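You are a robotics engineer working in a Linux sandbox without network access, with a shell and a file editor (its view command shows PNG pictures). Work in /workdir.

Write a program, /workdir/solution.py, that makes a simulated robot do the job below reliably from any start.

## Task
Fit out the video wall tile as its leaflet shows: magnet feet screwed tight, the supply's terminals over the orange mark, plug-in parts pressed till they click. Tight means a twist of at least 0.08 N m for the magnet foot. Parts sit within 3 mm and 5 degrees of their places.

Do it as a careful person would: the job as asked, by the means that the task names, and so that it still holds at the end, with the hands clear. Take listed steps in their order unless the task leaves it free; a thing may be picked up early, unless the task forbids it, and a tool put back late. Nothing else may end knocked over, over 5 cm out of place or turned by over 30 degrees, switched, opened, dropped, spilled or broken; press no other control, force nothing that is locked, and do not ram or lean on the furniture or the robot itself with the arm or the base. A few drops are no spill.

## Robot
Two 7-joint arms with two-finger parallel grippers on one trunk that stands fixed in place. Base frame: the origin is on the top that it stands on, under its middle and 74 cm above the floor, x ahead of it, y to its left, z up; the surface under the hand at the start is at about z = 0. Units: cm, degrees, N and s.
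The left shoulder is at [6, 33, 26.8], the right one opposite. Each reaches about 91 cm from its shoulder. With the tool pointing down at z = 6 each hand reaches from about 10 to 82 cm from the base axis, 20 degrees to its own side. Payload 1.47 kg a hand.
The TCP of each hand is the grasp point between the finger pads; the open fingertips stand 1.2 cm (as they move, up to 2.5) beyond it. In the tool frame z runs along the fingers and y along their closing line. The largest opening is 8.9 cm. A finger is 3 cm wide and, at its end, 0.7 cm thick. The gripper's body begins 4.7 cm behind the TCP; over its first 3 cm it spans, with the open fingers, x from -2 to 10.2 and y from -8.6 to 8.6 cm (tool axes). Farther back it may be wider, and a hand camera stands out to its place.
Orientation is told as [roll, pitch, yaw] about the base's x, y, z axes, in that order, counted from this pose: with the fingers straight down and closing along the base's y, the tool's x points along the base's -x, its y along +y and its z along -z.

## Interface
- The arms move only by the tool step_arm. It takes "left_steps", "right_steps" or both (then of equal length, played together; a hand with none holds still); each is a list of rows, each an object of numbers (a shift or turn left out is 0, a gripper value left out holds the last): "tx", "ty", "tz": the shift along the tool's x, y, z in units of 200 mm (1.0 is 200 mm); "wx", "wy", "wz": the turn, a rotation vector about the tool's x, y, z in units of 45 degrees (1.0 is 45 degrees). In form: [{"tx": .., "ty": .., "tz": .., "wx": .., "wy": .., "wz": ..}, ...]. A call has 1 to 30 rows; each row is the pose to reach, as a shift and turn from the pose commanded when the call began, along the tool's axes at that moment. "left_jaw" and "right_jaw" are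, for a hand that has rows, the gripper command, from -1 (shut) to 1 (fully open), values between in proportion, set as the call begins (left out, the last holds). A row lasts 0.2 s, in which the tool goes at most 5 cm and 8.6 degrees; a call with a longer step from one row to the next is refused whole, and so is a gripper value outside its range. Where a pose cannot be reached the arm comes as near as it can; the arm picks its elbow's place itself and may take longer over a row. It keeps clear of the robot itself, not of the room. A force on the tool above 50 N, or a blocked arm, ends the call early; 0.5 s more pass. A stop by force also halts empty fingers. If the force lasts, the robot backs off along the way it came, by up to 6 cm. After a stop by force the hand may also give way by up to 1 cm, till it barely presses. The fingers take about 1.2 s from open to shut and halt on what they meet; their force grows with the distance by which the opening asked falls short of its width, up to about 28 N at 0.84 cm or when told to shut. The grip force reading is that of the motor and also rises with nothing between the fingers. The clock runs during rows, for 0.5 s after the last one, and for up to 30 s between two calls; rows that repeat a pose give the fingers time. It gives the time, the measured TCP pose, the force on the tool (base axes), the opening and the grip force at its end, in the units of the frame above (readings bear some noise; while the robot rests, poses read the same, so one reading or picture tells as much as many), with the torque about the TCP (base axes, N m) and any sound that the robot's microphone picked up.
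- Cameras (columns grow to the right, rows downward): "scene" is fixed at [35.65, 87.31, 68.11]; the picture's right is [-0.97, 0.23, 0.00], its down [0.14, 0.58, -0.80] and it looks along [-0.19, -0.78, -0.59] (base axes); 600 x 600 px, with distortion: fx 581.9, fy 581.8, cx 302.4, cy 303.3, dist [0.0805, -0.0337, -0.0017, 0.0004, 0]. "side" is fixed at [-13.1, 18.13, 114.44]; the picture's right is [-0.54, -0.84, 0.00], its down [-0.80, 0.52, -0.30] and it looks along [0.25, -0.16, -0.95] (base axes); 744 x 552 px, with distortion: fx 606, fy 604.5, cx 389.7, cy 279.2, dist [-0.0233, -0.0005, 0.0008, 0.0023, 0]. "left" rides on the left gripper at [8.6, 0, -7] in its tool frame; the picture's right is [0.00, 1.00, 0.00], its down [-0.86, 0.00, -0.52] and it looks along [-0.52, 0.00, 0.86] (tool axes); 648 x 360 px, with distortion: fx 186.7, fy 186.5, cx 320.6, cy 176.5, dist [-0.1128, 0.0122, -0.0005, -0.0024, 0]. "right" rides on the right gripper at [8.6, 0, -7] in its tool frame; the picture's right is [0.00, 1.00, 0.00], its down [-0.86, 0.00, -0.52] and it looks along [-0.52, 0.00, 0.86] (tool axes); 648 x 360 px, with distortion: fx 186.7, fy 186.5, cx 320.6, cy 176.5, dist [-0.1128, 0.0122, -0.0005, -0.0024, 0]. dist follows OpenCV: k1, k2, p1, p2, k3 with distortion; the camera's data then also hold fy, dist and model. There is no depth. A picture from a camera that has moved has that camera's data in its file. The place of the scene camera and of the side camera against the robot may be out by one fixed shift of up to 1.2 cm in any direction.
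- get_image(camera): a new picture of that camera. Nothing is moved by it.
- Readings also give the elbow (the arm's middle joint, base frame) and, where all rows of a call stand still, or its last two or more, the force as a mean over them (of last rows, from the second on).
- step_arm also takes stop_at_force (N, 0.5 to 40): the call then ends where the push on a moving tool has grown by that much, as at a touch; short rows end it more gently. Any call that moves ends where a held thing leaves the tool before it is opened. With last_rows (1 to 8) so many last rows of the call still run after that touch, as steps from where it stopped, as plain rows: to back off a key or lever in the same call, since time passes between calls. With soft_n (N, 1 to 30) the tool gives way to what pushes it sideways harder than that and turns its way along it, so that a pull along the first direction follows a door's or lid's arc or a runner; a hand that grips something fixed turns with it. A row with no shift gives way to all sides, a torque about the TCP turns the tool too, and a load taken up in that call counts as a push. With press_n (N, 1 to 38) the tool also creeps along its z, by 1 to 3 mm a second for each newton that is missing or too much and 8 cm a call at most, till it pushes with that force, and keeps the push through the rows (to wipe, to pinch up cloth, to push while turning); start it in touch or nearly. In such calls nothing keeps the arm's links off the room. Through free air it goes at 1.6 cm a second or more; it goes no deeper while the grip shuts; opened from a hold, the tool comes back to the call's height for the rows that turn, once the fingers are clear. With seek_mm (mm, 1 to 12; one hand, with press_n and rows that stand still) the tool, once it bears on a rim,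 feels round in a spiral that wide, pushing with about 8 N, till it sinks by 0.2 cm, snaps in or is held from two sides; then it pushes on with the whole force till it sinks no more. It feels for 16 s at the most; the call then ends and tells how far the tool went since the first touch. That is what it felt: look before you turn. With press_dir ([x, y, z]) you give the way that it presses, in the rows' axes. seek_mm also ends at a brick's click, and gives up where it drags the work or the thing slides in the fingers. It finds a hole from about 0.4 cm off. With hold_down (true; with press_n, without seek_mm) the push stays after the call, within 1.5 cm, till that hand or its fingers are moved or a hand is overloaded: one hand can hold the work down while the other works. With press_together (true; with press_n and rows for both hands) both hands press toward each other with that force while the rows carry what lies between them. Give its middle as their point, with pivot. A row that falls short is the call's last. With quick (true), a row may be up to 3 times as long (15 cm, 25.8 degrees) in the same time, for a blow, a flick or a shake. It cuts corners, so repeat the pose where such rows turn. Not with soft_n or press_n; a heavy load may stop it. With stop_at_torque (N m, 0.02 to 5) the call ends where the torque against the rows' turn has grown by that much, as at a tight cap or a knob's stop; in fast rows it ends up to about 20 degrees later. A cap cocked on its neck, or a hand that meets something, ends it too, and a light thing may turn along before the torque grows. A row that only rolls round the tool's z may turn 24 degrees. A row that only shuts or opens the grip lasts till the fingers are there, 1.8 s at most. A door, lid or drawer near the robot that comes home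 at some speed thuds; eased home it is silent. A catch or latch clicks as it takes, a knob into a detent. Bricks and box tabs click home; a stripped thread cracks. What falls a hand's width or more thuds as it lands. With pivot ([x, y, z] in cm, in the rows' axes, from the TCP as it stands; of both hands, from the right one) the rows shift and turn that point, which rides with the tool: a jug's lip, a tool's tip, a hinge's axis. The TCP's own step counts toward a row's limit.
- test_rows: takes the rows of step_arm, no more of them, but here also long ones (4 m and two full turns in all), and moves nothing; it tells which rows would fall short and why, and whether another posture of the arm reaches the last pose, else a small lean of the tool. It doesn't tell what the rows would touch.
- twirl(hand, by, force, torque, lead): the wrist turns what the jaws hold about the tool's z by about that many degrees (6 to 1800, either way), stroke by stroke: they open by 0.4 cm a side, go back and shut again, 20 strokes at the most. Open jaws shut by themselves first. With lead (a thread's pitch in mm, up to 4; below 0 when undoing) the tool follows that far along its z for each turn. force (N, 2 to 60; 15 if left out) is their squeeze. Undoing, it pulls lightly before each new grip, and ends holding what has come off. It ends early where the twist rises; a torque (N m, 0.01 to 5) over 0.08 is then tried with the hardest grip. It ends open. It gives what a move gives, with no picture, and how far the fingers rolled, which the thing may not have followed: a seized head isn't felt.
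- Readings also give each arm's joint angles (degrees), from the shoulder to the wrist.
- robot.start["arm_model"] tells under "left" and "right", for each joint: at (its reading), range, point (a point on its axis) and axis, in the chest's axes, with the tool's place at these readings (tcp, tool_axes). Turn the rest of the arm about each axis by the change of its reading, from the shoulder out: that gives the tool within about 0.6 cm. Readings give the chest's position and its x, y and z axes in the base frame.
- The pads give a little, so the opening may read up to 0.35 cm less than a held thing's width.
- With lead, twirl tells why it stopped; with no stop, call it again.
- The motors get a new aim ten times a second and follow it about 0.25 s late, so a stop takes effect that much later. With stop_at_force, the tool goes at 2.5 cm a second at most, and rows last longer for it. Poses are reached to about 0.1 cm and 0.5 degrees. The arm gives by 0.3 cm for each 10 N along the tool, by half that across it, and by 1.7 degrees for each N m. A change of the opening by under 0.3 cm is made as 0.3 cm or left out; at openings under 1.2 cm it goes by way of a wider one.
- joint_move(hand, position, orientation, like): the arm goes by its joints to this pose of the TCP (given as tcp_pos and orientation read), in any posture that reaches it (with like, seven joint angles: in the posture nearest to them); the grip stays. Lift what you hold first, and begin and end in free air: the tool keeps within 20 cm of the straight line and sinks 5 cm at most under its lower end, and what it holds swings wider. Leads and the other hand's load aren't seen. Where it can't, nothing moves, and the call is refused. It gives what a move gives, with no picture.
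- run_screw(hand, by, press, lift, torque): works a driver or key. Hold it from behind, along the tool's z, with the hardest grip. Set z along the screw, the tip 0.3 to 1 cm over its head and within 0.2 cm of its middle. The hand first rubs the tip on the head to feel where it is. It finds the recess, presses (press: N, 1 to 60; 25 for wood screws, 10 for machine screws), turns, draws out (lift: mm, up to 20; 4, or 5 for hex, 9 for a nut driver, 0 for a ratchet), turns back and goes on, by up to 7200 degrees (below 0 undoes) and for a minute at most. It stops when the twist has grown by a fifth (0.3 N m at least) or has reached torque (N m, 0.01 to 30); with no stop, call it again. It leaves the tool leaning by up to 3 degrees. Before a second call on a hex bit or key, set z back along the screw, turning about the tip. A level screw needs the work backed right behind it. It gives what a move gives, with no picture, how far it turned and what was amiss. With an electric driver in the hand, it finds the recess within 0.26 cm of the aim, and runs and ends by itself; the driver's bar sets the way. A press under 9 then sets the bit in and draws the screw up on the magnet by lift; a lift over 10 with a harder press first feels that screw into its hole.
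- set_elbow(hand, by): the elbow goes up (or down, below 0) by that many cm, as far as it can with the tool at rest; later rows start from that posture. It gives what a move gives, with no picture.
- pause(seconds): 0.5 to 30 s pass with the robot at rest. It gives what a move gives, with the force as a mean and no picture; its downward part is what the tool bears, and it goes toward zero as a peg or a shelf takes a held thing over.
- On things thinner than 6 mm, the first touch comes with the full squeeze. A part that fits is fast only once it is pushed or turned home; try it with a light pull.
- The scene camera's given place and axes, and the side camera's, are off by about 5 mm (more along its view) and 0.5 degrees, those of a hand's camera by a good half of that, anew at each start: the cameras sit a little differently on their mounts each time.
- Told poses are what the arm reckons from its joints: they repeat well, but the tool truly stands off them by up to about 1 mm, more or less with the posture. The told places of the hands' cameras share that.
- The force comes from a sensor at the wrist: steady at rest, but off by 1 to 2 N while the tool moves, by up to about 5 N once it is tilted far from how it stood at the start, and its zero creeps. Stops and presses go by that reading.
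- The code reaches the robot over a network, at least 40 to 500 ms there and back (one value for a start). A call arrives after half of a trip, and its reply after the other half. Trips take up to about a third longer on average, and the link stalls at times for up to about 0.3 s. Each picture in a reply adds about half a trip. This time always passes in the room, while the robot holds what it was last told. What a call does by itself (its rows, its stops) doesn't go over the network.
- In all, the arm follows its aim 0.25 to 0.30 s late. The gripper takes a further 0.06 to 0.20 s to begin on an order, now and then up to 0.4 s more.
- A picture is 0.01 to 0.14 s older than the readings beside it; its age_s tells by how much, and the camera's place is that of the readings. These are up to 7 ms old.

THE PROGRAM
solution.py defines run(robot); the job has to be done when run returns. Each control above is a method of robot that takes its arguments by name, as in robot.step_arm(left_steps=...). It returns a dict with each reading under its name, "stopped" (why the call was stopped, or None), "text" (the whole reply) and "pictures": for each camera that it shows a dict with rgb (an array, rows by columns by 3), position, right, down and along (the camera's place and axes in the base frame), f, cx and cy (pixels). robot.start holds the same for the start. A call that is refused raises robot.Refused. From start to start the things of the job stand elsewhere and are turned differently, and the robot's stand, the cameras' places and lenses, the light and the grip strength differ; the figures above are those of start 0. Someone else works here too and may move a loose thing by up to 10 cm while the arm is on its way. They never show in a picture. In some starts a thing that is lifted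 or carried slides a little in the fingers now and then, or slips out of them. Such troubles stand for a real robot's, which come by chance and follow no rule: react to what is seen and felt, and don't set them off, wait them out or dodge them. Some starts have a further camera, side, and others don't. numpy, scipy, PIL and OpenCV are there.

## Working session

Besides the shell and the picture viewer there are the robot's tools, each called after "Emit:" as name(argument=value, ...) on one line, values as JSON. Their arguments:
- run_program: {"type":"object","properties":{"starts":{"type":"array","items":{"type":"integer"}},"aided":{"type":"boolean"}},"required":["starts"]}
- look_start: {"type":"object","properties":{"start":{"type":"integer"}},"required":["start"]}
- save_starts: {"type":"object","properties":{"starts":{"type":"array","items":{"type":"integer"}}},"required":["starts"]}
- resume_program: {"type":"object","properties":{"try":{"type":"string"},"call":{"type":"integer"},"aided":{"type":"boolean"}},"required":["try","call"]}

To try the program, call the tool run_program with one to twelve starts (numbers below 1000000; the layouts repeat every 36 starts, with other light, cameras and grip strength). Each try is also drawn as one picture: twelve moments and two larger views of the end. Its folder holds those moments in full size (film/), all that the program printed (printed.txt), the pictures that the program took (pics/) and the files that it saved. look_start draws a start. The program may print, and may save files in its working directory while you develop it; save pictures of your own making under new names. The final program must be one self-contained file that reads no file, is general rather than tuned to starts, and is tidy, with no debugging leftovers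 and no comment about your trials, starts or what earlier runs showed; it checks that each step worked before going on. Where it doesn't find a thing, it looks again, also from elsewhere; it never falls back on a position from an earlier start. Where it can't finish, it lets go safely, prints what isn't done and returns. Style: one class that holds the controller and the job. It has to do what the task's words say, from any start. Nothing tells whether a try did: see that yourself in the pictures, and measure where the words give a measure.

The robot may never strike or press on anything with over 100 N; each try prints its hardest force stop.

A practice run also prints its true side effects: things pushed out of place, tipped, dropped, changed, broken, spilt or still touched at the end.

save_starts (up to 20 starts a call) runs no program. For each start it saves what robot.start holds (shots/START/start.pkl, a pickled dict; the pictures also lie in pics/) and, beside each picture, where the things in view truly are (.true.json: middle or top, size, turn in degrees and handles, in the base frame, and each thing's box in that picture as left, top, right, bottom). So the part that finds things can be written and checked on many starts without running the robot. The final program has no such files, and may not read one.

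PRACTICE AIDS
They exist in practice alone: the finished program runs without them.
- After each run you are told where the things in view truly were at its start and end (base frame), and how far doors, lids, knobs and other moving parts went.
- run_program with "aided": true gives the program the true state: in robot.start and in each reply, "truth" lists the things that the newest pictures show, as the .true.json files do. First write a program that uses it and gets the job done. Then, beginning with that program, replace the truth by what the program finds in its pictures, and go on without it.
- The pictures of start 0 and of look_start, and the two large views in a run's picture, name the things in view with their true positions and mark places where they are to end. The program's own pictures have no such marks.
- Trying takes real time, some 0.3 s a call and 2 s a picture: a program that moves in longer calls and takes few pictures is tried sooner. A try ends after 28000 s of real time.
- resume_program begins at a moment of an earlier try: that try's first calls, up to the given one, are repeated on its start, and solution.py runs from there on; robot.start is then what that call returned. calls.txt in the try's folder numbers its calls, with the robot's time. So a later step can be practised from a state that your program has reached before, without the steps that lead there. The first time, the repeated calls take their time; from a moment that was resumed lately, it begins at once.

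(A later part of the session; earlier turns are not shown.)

```bash
cd /workdir && ls && wc -l src/* && cat build.py
```

```text
base.py
build.py
caps.py
core.py
crop.py
dev.py
dl.sh
e1.py
e2.py
e3.py
e4.py
e5.py
ed.py
exp_common.py
fake.py
job.py
job2.py
job3.py
job4.py
job5.py
job6.py
kin.py
lay.py
lg.sh
ll.sh
mon.sh
mon.txt
mont.py
ov.py
p1.py
p2.py
p3.py
pics
plotlay.py
rect.py
reh.txt
runs
sb.sh
shots
show.py
solution.py
solution_safe1.py
src
src_bak1
src_bak2
src_bak3
src_bak4
src_bak5
src_bak6
src_bak7
src_bak8
st.py
start0
t1.py
t10.py
t11.py
t12.py
t13.py
t14.py
t15.py
t16.py
t17.py
t18.py
t19.py
t2.py
t20.py
t21.py
t22.py
t3.py
t30.py
t31.py
t32.py
t33.py
t34.py
t4.py
t40.py
t41.py
t42.py
t43.py
t44.py
t45.py
t46.py
t47.py
t48.py
t49.py
t5.py
t50.py
t51.py
t52.py
t53.py
t54.py
t55.py
t56.py
t57.py
t58.py
t59.py
t6.py
t60.py
t61.py
t62.py
t63.py
t64.py
t65.py
t66.py
t7.py
t70.py
t71.py
t72.py
t73.py
t8.py
t9.py
tab.py
tilefit.py
tr.py
v
variant.txt
vt.py
world.py
   140 src/a_head.py
   314 src/b_vision.py
   198 src/c_things.py
    27 src/e_class.py
   370 src/f_motion.py
   102 src/g_look.py
   196 src/h_find.py
   171 src/i_plan.py
   160 src/j_hand.py
   218 src/k_fit.py
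   161 src/l_job.py
  2057 total
import sys,glob,ast,re
src=''.join(open(f).read() for f in sorted(glob.glob('/workdir/src/*.py')))
open('/workdir/core.py','w').write(src)
if len(sys.argv)>1: src+='\n'+open('/workdir/dev.py').read()+'\n'+open(sys.argv[1]).read()
else:
    drop=set()
    for n in ast.walk(ast.parse(src)):
        if isinstance(n,ast.Expr) and ast.unparse(n).startswith('self.note('): drop|=set(range(n.lineno,n.end_lineno+1))
    src=''.join(l for i,l in enumerate(src.splitlines(True),1) if i not in drop)
    src=re.sub(r'\n{4,}','\n\n\n',src); src=re.sub(r'\n{3,}(    # ---)',r'\n\n\1',src)
    assert 'note(' not in src
open('/workdir/solution.py','w').write(src)
compile(src,'solution.py','exec')
```

```bash
cd /workdir && cat src/a_head* src/c_things* src/e_class*
```

```text
"""Fits out the video wall tile in the order of its leaflet.

Units are cm, degrees and N. Poses are 4 x 4 matrices in the robot's base frame.
"""
import itertools
from types import SimpleNamespace as Record

import cv2
import numpy as np
from scipy import ndimage
from scipy.sparse import csgraph
from scipy.spatial.transform import Rotation

HANDS = ("right", "left")
OTHER = {"left": "right", "right": "left"}
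OPEN = 8.88
DOWN = np.diag([-1.0, 1.0, -1.0])
# How much wider than a part the jaws open, as far as there is room.
PLAY = (1.5, 0.9, 0.36)

# Capsules of the right arm at zero joint angles, from its shoulder: link, two ends, radius.
LINKS = (
    (0, (0, 0, -26.5), (0, 0, -12), 6.1), (1, (0, 0, -8), (0, 0, 0), 4.8), (1, (0, 3, 0), (0, 5, 0), 4.8),
    (2, (0, 9, 0), (0, 9, 9), 4.6), (2, (0, 5, 11), (0, 0, 11), 4.6), (2, (0, 0, 15), (0, 0, 19), 4.6),
    (3, (2, 0, 23), (5.2, 0, 29.3), 4.5), (4, (5.2, -5, 29.3), (5.2, -9, 29.3), 4.5),
    (4, (2.5, -9, 33), (-2.5, -8, 39), 4.2), (4, (-2.5, -3, 39), (-2.5, 0, 40), 4.2),
    (5, (-2.5, 0, 44), (-2.5, 0, 49), 4.1), (5, (-2.5, -3, 53), (-2.5, -6.5, 59), 2.8),
    (5, (-2.5, -5, 63.5), (-2.5, 1.5, 63.5), 4.0), (6, (-6, 1, 63.5), (-10.1, 0, 63), 4.0),
    (6, (-10.1, 0, 66.5), (-10.1, 0, 70.5), 4.0))
# The robot itself keeps this far from the arms' feet and shoulders.
BERTH = 1.4
# Postures for work near an arm's own foot, with the wrist flipped over. With the elbow low, it has room to twirl.
FLIPS = [(1.1 * swivel, -20, -swivel, 158, 145, -33, 0) for swivel in (50, 70, 92)]
LOW_FLIPS = [(100.0, -58, -77, 160, 112, -66, 0)]
# Spheres of the gripper's body and camera in the tool frame.
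HAND_BODY = np.array(
    [(0, y, -7.2, 2.7) for y in (-2.8, 0, 2.8)] + [(0, y, z, 3.7) for y in (-1.8, 1.8) for z in (-11, -14)]
    + [(-4, 0, -10.8, 2.5), (9.2, 0, -8.2, 2.1), (6.6, 0, -10.8, 1.2), (0, 4.6, -17, 1.6), (0, -4.6, -17, 1.6)])
# Spheres of the trunk, and of the plugs at the feet of the arms.
TRUNK = np.array([(0, 0, 2, 5.2), (0, 0, 6, 4.6), (5.2, 1.2, 9.5, 3), (5.2, -1.2, 9.5, 3), (-6, 0, 9, 4.2)]
                 + [(-0.19 * z + 2, 0, z, 2.8) for z in range(12, 92, 4)] + [(-2, y, 2, 3.6) for y in (-34, 32)])


def rot(axis, degrees):
    """Rotation matrix about 'x', 'y', 'z' or a vector."""
    vector = np.eye(3)["xyz".index(axis)] if isinstance(axis, str) else unit(axis)
    return Rotation.from_rotvec(vector * np.radians(degrees)).as_matrix()


def unit(vector):
    vector = np.asarray(vector, float)
    return vector / np.maximum(np.linalg.norm(vector, axis=-1, keepdims=True), 1e-12)


def pose(place=(0, 0, 0), turn=None):
    matrix = np.eye(4)
    matrix[:3, 3] = place
    if turn is not None:
        matrix[:3, :3] = turn
    return matrix


def flat(x, y, z, yaw):
    return pose((x, y, z), rot("z", yaw))


def axes(x, z):
    """Rotation matrix with the given x and z axes."""
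    return np.column_stack([unit(x), np.cross(unit(z), unit(x)), unit(z)])


def inv(matrix):
    return pose(-matrix[:3, 3] @ matrix[:3, :3], matrix[:3, :3].T)


def carry(matrix, points):
    return np.asarray(points, float) @ matrix[:3, :3].T + matrix[:3, 3]


def twist(step):
    """Pose from a shift and a rotation vector in radians."""
    return pose(step[:3], Rotation.from_rotvec(step[3:]).as_matrix())


def gap(first, second):
    """Distance and angle between two poses."""
    cosine = (np.trace(first[:3, :3].T @ second[:3, :3]) - 1) / 2
    return np.linalg.norm(first[:3, 3] - second[:3, 3]), np.degrees(np.arccos(np.clip(cosine, -1, 1)))


def heading(vector):
    return np.degrees(np.arctan2(vector[1], vector[0]))


def orientation(tool):
    """Roll, pitch and yaw of a tool pose as the robot counts them."""
    turn = tool[:3, :3] @ DOWN
    yaw = heading(turn[:, 0])
    rest = rot("z", -yaw) @ turn
    return [float(angle) for angle in (heading(rest[1, 1:] * (1, -1)), heading(rest[::2, 0] * (1, -1)), yaw)]


def tip_depth(width):
    """How far the fingertips stand beyond the TCP at an opening."""
    return 2.54 - 0.0235 * (width - 1.5) ** 2


def finger_spheres(width):
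    tip, inner = tip_depth(width), width / 2
    one = [(x, inner + 0.35, tip - 0.3, 0.36) for x in np.linspace(-1.2, 1.2, 6)]
    one += [(x, inner + 0.62, tip - z, 0.68) for x in (-0.95, 0, 0.95) for z in (1.35, 2.3, 3.3)]
    one += [(x, inner + 0.8, tip - 4.7, 0.95) for x in (-0.6, 0.6)]
    one += [(0, inner + 2.4, tip - 5.8, 1.2), (0, min(inner + 4.2, 7.6), tip - 7.4, 1.2)]
    return np.vstack([one, np.array(one) * (1, -1, 1, 1)])


def block(frame, low, high):
    """An obstacle: the box between two corners of a frame."""
    low, high = np.array(low, float), np.array(high, float)
    return inv(frame @ pose((low + high) / 2)), np.abs(high - low) / 2


def box_distances(points, blocks):
    """Signed distance of each point to the nearest block."""
    flat_points = points.reshape(-1, 3)
    nearest = np.full(len(flat_points), 99.0)
    for to_box, half in blocks:
        beyond = np.abs(carry(to_box, flat_points)) - half
        inside = np.minimum(np.maximum(np.maximum(beyond[:, 0], beyond[:, 1]), beyond[:, 2]), 0)
        np.maximum(beyond, 0, out=beyond)
        np.minimum(nearest, np.sqrt(np.einsum("ij,ij->i", beyond, beyond)) + inside, out=nearest)
    return nearest.reshape(points.shape[:-1])


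def sphere_gaps(centres, radii, others, other_radii):
    """Smallest gap between two sets of spheres, for each of n postures."""
    square = ((centres ** 2).sum(-1)[..., None] + (others ** 2).sum(-1)[..., None, :]
              - 2 * centres @ np.swapaxes(others, -1, -2))
    return (np.sqrt(np.maximum(square, 0)) - radii[:, None] - other_radii).min(axis=(-1, -2))



# ---------------------------------------------------------------------- the things of the job

def resting(body, turn=np.eye(3), period=360):
    """A way to rest on level ground, and how that looks from above. The look repeats after period degrees."""
    corners = body.corners @ turn.T
    low, high = corners.min(0), corners.max(0)
    place = pose((*-(turn @ body.core.mean(0))[:2], -low[2]), turn)
    length = np.linalg.norm((high - low)[:2])
    scale = int(np.clip(round(18 / length), 2, 4))
    return Record(body=body, pose=place, period=period, scale=scale, height=0.8 * (high - low)[2], kind=None,
                  picture=top_view(body, place, scale, 0.6), yaws=np.arange(0, period or 1, 10 if length > 9 else 15 if length > 4 else 30))


def grasps(use, width, tips, along=(0, 0, -1), closing=(0, 1, 0), cost=0.0):
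    """Tool poses in a part's frame, with the camera to either side.

    The fingertips stand at one of the points tips, and the fingers point along a direction. use says what the
    grasp is good for: to fit the part, to give it to the other hand, or only to move it.
    """
    turn = axes(np.cross(closing, along), along)
    return [Record(use=use, width=width, cost=cost + 0.5 * ((rank + 1) // 2) ** 2,
                   pose=pose(tip, turn @ rot("z", flip)) @ pose((0, 0, -tip_depth(width))))
            for rank, tip in enumerate(np.reshape(tips, (-1, 3))) for flip in (0, 180)]


def awkward(grasp):
    """Other forms of a grasp for tight places: with an end of the fingertips, and leaning about that end."""
    to_tips = pose((0, 0, tip_depth(grasp.width)))
    return [Record(use="move", width=grasp.width, cost=grasp.cost + extra,
                   pose=grasp.pose @ to_tips @ pose((-overlap * side, 0, 0)) @ pose(turn=rot("y", side * lean))
                   @ pose((1.5 * side, 0, 0)) @ inv(to_tips))
            for overlap, extra, leans in ((0.45, 0.5, (0, 12, 23, 34, 45)), (0.2, 4, (0, 12)))
            for side in (-1, 1) for lean in leans]


def prods(turn, rear, crest):
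    """Poses of the shut hand, turned a given way, to move a part along x: behind its rear, and on its crest.

    Behind it, the fingertips stand near the ground, or high enough to pass over the tile's rim or its sockets.
    """
    balls = finger_spheres(0)
    centres = balls[:, :3] @ turn.T
    under = centres[:, 2] - balls[:, 3]
    under, lowest = under - under.min(), under.min()
    tip = np.r_[centres[under < 0.2, :2].mean(0), lowest]
    places = [("drag", 7 + abs(side), crest - tip + (0, side, 0)) for side in (0, -0.4, 0.4)]
    for level in (0.25, 0.68, 1.08):
        pushing = under < crest[2] - level - 0.25
        if pushing.any():
            front = (centres[:, 0] + balls[:, 3])[under < crest[2] - level].max()
            places += [("push", level + abs(side), (rear - 0.4 - front, side - tip[1], level - lowest))
                       for side in (0, -0.7, 0.7)]
    return [Record(use=use, width=0, cost=cost, pose=pose(place, turn)) for use, cost, place in places]


def kind(name, rests, seats=(), holds=(), rim=0.8, joint="plugged", fallen=()):
    """A kind of thing. The first rest is the one in which it is fitted; fallen ones are looked for after a fall.

    Seats are in the tile's frame and lie rim below the top of their sockets.
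    """
    body, period = rests[0].body, rests[0].period
    low, high = body.corners.min(0), body.corners.max(0)
    half = (high - low) / 2
    radius = max(half[2], 0.9)
    spread = [np.linspace(-1, 1, int(np.ceil(side / radius))) * max(side - 0.7 * radius, 0) for side in half[:2]]
    made = Record(name=name, rests=rests, fallen=list(fallen), body=body, rim=rim, joint=joint,
                  seats=[flat(*seat) for seat in seats],
                  grasps=list(holds) + [other for grasp in holds if grasp.use == "move" for other in awkward(grasp)],
                  turns=np.array([flat(0, 0, 0, yaw) for yaw in range(0, 360, period or 15)]),
                  balls=np.array([(x, y, half[2], 1.2 * radius) for x, y in itertools.product(*spread)]))
    for rest in rests + made.fallen:
        rest.kind = made
    return made


# Where a hand waits before it comes down, empty and with a part, and before it closes in on a part in the other hand.
HOVER, LOW_HOVER = pose((0, 0, -6)), pose((0, 0, -3.5))
STAND_OFF = (pose((-4, 0, -6)), pose((0.5, 0, -2.5)))
# How the shut hand may be turned to push or drag a part.
PRODS = [lean @ rot("z", yaw) @ DOWN for yaw in range(0, 360, 90)
         for lean in [np.eye(3)] + [rot(axis, angle) for axis in "xy" for angle in (-45, -22, 22, 45)]]
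# Spots round the tile, in its frame, from which the whole table is seen.
SPOTS = ((3, -7), (3, 7), (21, 36), (-2, 36), (-25, 36), (-25, 12), (-25, -12), (-25, -36), (-2, -36), (21, -36))
MOUNT = pose((8.6, 0, -7), axes((0, 1, 0), (-0.5175, 0, 0.8557)))
OPEN_PADS = shape(slab("black", 1.45, 0.375, -2.95, 1.06, both(0, 4.845)),
                  slab(None, 1.55, 0.4, -3.2, 0.5, both(0, 5.5)), slab(None, 1.7, 3.2, -7, -2.5, both(0, 7.7)))

# The tile's frame lies on the table under its middle; x runs from the power sockets to the pins' sockets.
TILE = shape(
    slab("grey", 12.2, 12.2, 0, 2.4),
    slab("grey", 1, 1, 2.4, 3.39, mirrored(10.1, 10.1)), slab("silver", 1, 1, 3.39, 3.4, mirrored(10.1, 10.1)),
    drum("black", 0.21, 3.4, 3.41, mirrored(10.1, 10.1)),
    slab("yellow", 0.92, 0.92, 2.4, 3.4, both(10.6, 5.2)), drum("black", 0.32, 3.4, 3.41, both(10.6, 5.2)),
    slab("grey", 1, 1, 2.4, 3.4, both(7, 4.4)), slab("black", 0.51, 0.51, 3.4, 3.41, both(6.97, 4.39)),
    slab("white", 2.12, 5.24, 2.98, 2.99, (1.4, 0)), slab("black", 1.61, 0.2, 2.99, 3, both(1.4, 4)),
    slab("grey", 1.8, 0.9, 2.4, 3.4, both(0, 10.15)), slab("black", 1.25, 0.51, 3.4, 3.41, both(0, 10.15)),
    slab("grey", 2.45, 0.2, 2.4, 3.6, both(1.4, 5.8)), slab("grey", 2.6, 0.15, 2.4, 3.4, both(-5.2, 7.25)),
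    slab("grey", 0.15, 1.85, 2.4, 3.4, both(-2.8, 5.35) + both(-7.6, 5.35)),
    slab("orange", 1.93, 0.63, 2.4, 2.43, (-5.2, -6.1)), slab("blue", 1.52, 1.52, 2.4, 3.4, (-10.2, 4.6)),
    slab("white", 1.52, 1.52, 3.39, 3.4, (-10.2, -4.6)), drum("dark", 0.91, 3.4, 3.41, (-10.2, -4.6)),
    slab(None, 0.2, 12.5, 0, 3, mirrored(12.3, 0)), slab(None, 12.5, 0.2, 0, 3, mirrored(0, 12.3)),
    slab(None, 13.75, 13.75, 0, 1), spacing=0.4)
TILE_REST = resting(TILE)
FIXTURE = shape(slab("silver", 13.75, 13.75, 0, 1), slab("grey", 0.2, 12.55, 0, 3, mirrored(12.35, 0)),
                slab("grey", 12.55, 0.2, 0, 3, mirrored(0, 12.35)), slab("silver", 0.55, 2, 0, 2.2, mirrored(13.2, 10.5)),
                slab("silver", 2, 0.55, 0, 2.2, mirrored(10.5, 13.2)), spacing=9)
# The leaflet leans away from the tile; its frame lies in the middle of its lower edge, with z up along its face.
LEAFLET = shape(slab("white", 0.15, 21, 0, 30.5, (0.15, 0)), spacing=1.0)
LEAFLET_STAND = shape(slab("silver", 9.6, 21, 0, 0.2, (9.7, 0)), spacing=9)
LEAFLET_LEAN = pose((0, 0, 0.1), rot("y", 30))
HOLDERS = (
    kind("magnet holder", [resting(shape(
        slab("white", 4.87, 8.08, 0, 1.3), drum("dark", 0.3, 1.3, 1.31, mirrored(2.7, 5.57) + mirrored(2.7, 0))), period=180)]),
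    kind("lock holder", [resting(shape(
        slab("white", 5.85, 6.85, 0, 1.3), slab("grey", 1.25, 0.5, 1.3, 1.31, both(-2.58, 3.28)),
        slab("grey", 0.5, 0.5, 1.3, 1.31, both(3.56, 4.4))))]))

# A part's frame lies under its middle as it is fitted, with x along its length.
SIDE, OVER = rot("x", 90), rot("x", 180)
X, Y, Z = np.eye(3)
FOOT = shape(drum("grey", 0.2, 0, 0.7), drum("silver", 0.98, 0.7, 0.71), drum("steel", 0.98, 0.71, 2.28),
             drum("silver", 0.98, 2.28, 2.29), drum("dark", 0.68, 2.29, 2.3))
LYING_FOOT = shape(drum("dark", 0.2, 0, 0.7), drum("dark", 0.98, 0.7, 0.71), drum("silver", 0.98, 0.71, 2.29),
                   drum("black", 0.68, 2.29, 2.3))
BOARD = shape(slab("green", 5.4, 2.3, 0.6, 0.8), slab("dark", 3.3, 1.74, 0.8, 1.3),
              slab("black", 2.44, 0.17, 1.3, 1.31, both(0, 1.19)), slab("silver", 0.7, 1.74, 0.8, 1.7, mirrored(4.55, 0)),
              slab("gold", 0.15, 1.5, 0, 0.6, mirrored(4, 0)))
CARD = shape(slab("blue", 3.4, 1.8, 0.52, 0.7), slab("silver", 1.55, 1.5, 0.7, 1.53),
             slab("dark", 0.53, 0.66, 0.7, 0.8, mirrored(2.48, 0)), slab("gold", 2.3, 0.12, 0, 0.52, both(0, 1.19)))
COVER = shape(slab("yellow", 6.45, 2.9, 0, 3))
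SUPPLY = shape(slab("steel", 7.02, 2.22, 0, 2.39), slab("white", 7.02, 2.22, 2.39, 2.4),
               slab("orange", 0.66, 1.98, 2.4, 2.9, (6.14, 0)))
INLET, OUTLET = (shape(drum(colour, 0.85, 0, 0.8), drum(colour, 1.3, 0.8, 2.78), drum("dark", 0.9, 2.78, 2.79),
                       drum(colour, 0.5, 2.79, 2.8)) for colour in ("blue", "white"))
LOCK = shape(slab("red", 2.65, 0.8, 0.8, 2.08), slab("silver", 1.22, 0.48, 0, 0.8))
PIN = shape(drum("gold", 0.27, 0, 0.8), drum("gold", 0.62, 0.8, 2.1), drum("gold", 0.62, 2.1, 2.9, taper=0.42))
HANDLE = shape(slab("orange", 5.05, 0.7, 2.85, 4.17), slab("orange", 0.62, 0.68, 0.8, 2.85, mirrored(4.43, 0)),
               slab("silver", 0.48, 0.48, 0, 0.8, mirrored(4.4, 0)))


def along_length(height, *offsets):
    return [(x, 0, height) for x in dict.fromkeys([0] + [side * offset for offset in offsets for side in (1, -1)])]


def from_above(width, height, slide=0.0, *ends):
    """The grasps of an upright part: in its middle or a little to either side, and to move it, at its ends too."""
    return grasps("fit", width, along_length(height, slide)) + grasps("move", width, along_length(height, *ends))


def from_below(width, height, x=0.0, closing=Y):
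    """The grasps of a part that lies upside down; they leave its top to the other hand."""
    return grasps("give", width, along_length(height, x)[-2:], Z, closing)


def plug(name, body, y):
    return kind(name, [resting(body, period=0)], [(-10.2, y, 2.6, 0)],
                from_above(2.6, 1.2) + from_below(1.7, 0.65) + grasps("give", 1.7, (0, -0.8, -0.98), -Y, X)
                + grasps("move", 2.6, (0, -0.9, 1.8), -Y, X), fallen=[resting(body, SIDE), resting(body, OVER, 0)])


# The parts in the leaflet's order.
PARTS = (
    kind("magnet foot", [resting(FOOT, period=0), resting(LYING_FOOT, SIDE)],
         [(*place, 2.7, 0) for place in mirrored(10.1, 10.1)],
         from_above(1.96, 1.1) + grasps("fit", 1.96, (0, 0, 1.45), cost=1.5) + from_below(0.4, 0.58) + grasps("give", 1.96, (0, -0.7, -0.35), -Y, X)
         + grasps("move", 1.96, (0, -0.7, 1.5), -Y, X) + grasps("move", 2.3, (0, -0.7, 1.15), -Y, Z)
         + grasps("move", 1.96, (0, 0, 1.9), Z), 0.7, "screwed",
         [resting(FOOT, OVER, 0), resting(FOOT, rot("x", 42))]),
    kind("hub board", [resting(BOARD, period=180)], [(1.4, 0, 2.47, 90)],
         from_above(4.6, 0.25, 1.5, 3.8) + grasps("move", 3.48, along_length(0.95, 4.55)[1:]) + from_below(4.6, 1.3, 3.6), 0.52, fallen=[resting(BOARD, OVER, 180)]),
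    kind("receiving card", [resting(CARD, period=180)], [(1.4, 0, 3.25, 90)],
         from_above(3.0, 0.82) + grasps("move", 6.8, (0, 0, 0.2), -Z, X) + from_below(6.8, 1.2, closing=X)
         + grasps("move", 3.6, (0, 0, 1.2), Z), 0.53, fallen=[resting(CARD, OVER, 180)]),
    kind("hub cover", [resting(COVER, period=180)], [(1.4, 0, 2.4, 90)],
         from_above(5.8, 1.3, 1.5, 3.8) + from_below(5.8, 1.7, 3.8)
         + grasps("give", 3.0, [(x, 0, 1.5) for x in (-5.2, 5.2)], -Y, Z), 1.2, "laid",
         [resting(COVER, OVER, 180), resting(COVER, SIDE, 180)]),
    kind("power supply", [resting(SUPPLY)], [(-5.2, 0, 2.4, -90)],
         from_above(4.4, 1.2, 1.2, 3, 4.6) + from_below(4.4, 1.7, 3.5)
         + [grasp for side in (-Y, Y) for grasp in grasps("give", 2.4, [(x, 0, 1.2) for x in (-3.5, 3.5)], side, Z)],
         1.0, "laid", [resting(SUPPLY, turn) for turn in (OVER, SIDE, SIDE.T)]),
    plug("power inlet", INLET, 4.6),
    plug("power outlet", OUTLET, -4.6),
    kind("side lock", [resting(LOCK, period=180), resting(LOCK, SIDE)], [(0, side * 10.15, 2.6, 0) for side in (-1, 1)],
         from_above(1.6, 1.0) + from_below(5.3, 1.7, closing=X)
         + grasps("give", 5.3, [(0, -0.55, 0.5), (0, -0.55, 1.4)], -Y, X) + grasps("move", 5.3, (0, -0.55, 1.4), -Y, X)
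         + grasps("move", 2.08, (0, -0.55, 1.04), -Y, Z) + grasps("move", 1.6, (0, 0, 1.7), Z),
         fallen=[resting(LOCK, OVER, 180)]),
    kind("locating pin", [resting(PIN, period=0), resting(PIN, SIDE)], [(10.6, side * 5.2, 2.6, 0) for side in (-1, 1)],
         from_above(1.24, 1.0) + grasps("give", 0.54, (0, -0.42, -1), -Y, X)
         + grasps("move", 1.24, (0, -0.42, 1.45), -Y, X) + grasps("move", 2.9, (0, -0.42, 1.45), -Y, Z)),
    kind("carrying handle", [resting(HANDLE, period=180), resting(HANDLE, SIDE)], [(6.97, 0, 2.6, 90)],
         from_above(1.4, 2.7) + from_below(1.36, 2.4, 4.43)
         + grasps("give", 1.24, [(x, -0.48, 1.1) for x in (-4.43, 4.43)], -Y, X)
         + grasps("move", 1.32, [(x, -0.48, 3.51) for x in (0, -2, 2)], -Y, Z)
         + grasps("move", 1.24, [(x, -0.48, 1.1) for x in (-4.43, 4.43)], -Y, X), fallen=[resting(HANDLE, OVER, 180)]))


class Setback(Exception):
    """A step did not work."""


class TileFitter:
    """Finds the tile and its parts with the hand cameras and fits them one after the other."""

    def __init__(self, robot):
        self.robot = robot
        self.state = robot.start
        self.random = np.random.default_rng(0)
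        self.arms = {hand: self.read_arm(hand) for hand in HANDS}
        self.homes = {hand: self.home_postures(hand) for hand in HANDS}
        self.cameras = {hand: self.read_camera(hand) for hand in HANDS}
        self.held = dict.fromkeys(HANDS)
        self.failed = {hand: [] for hand in HANDS}
        self.tile = self.leaflet = None
        self.holders, self.loose, self.fitted, self.album = [], [], [], []
        self.upset, self.phantoms, self.misses = [], [], []
        self.slipped_at, self.setbacks, self.searches = None, 0, 0
        self.sounds, self.unloaded = "", np.zeros(3)

    def log(self, *words):
        print(f"[{self.state['time']:.0f} s]", *words)
```

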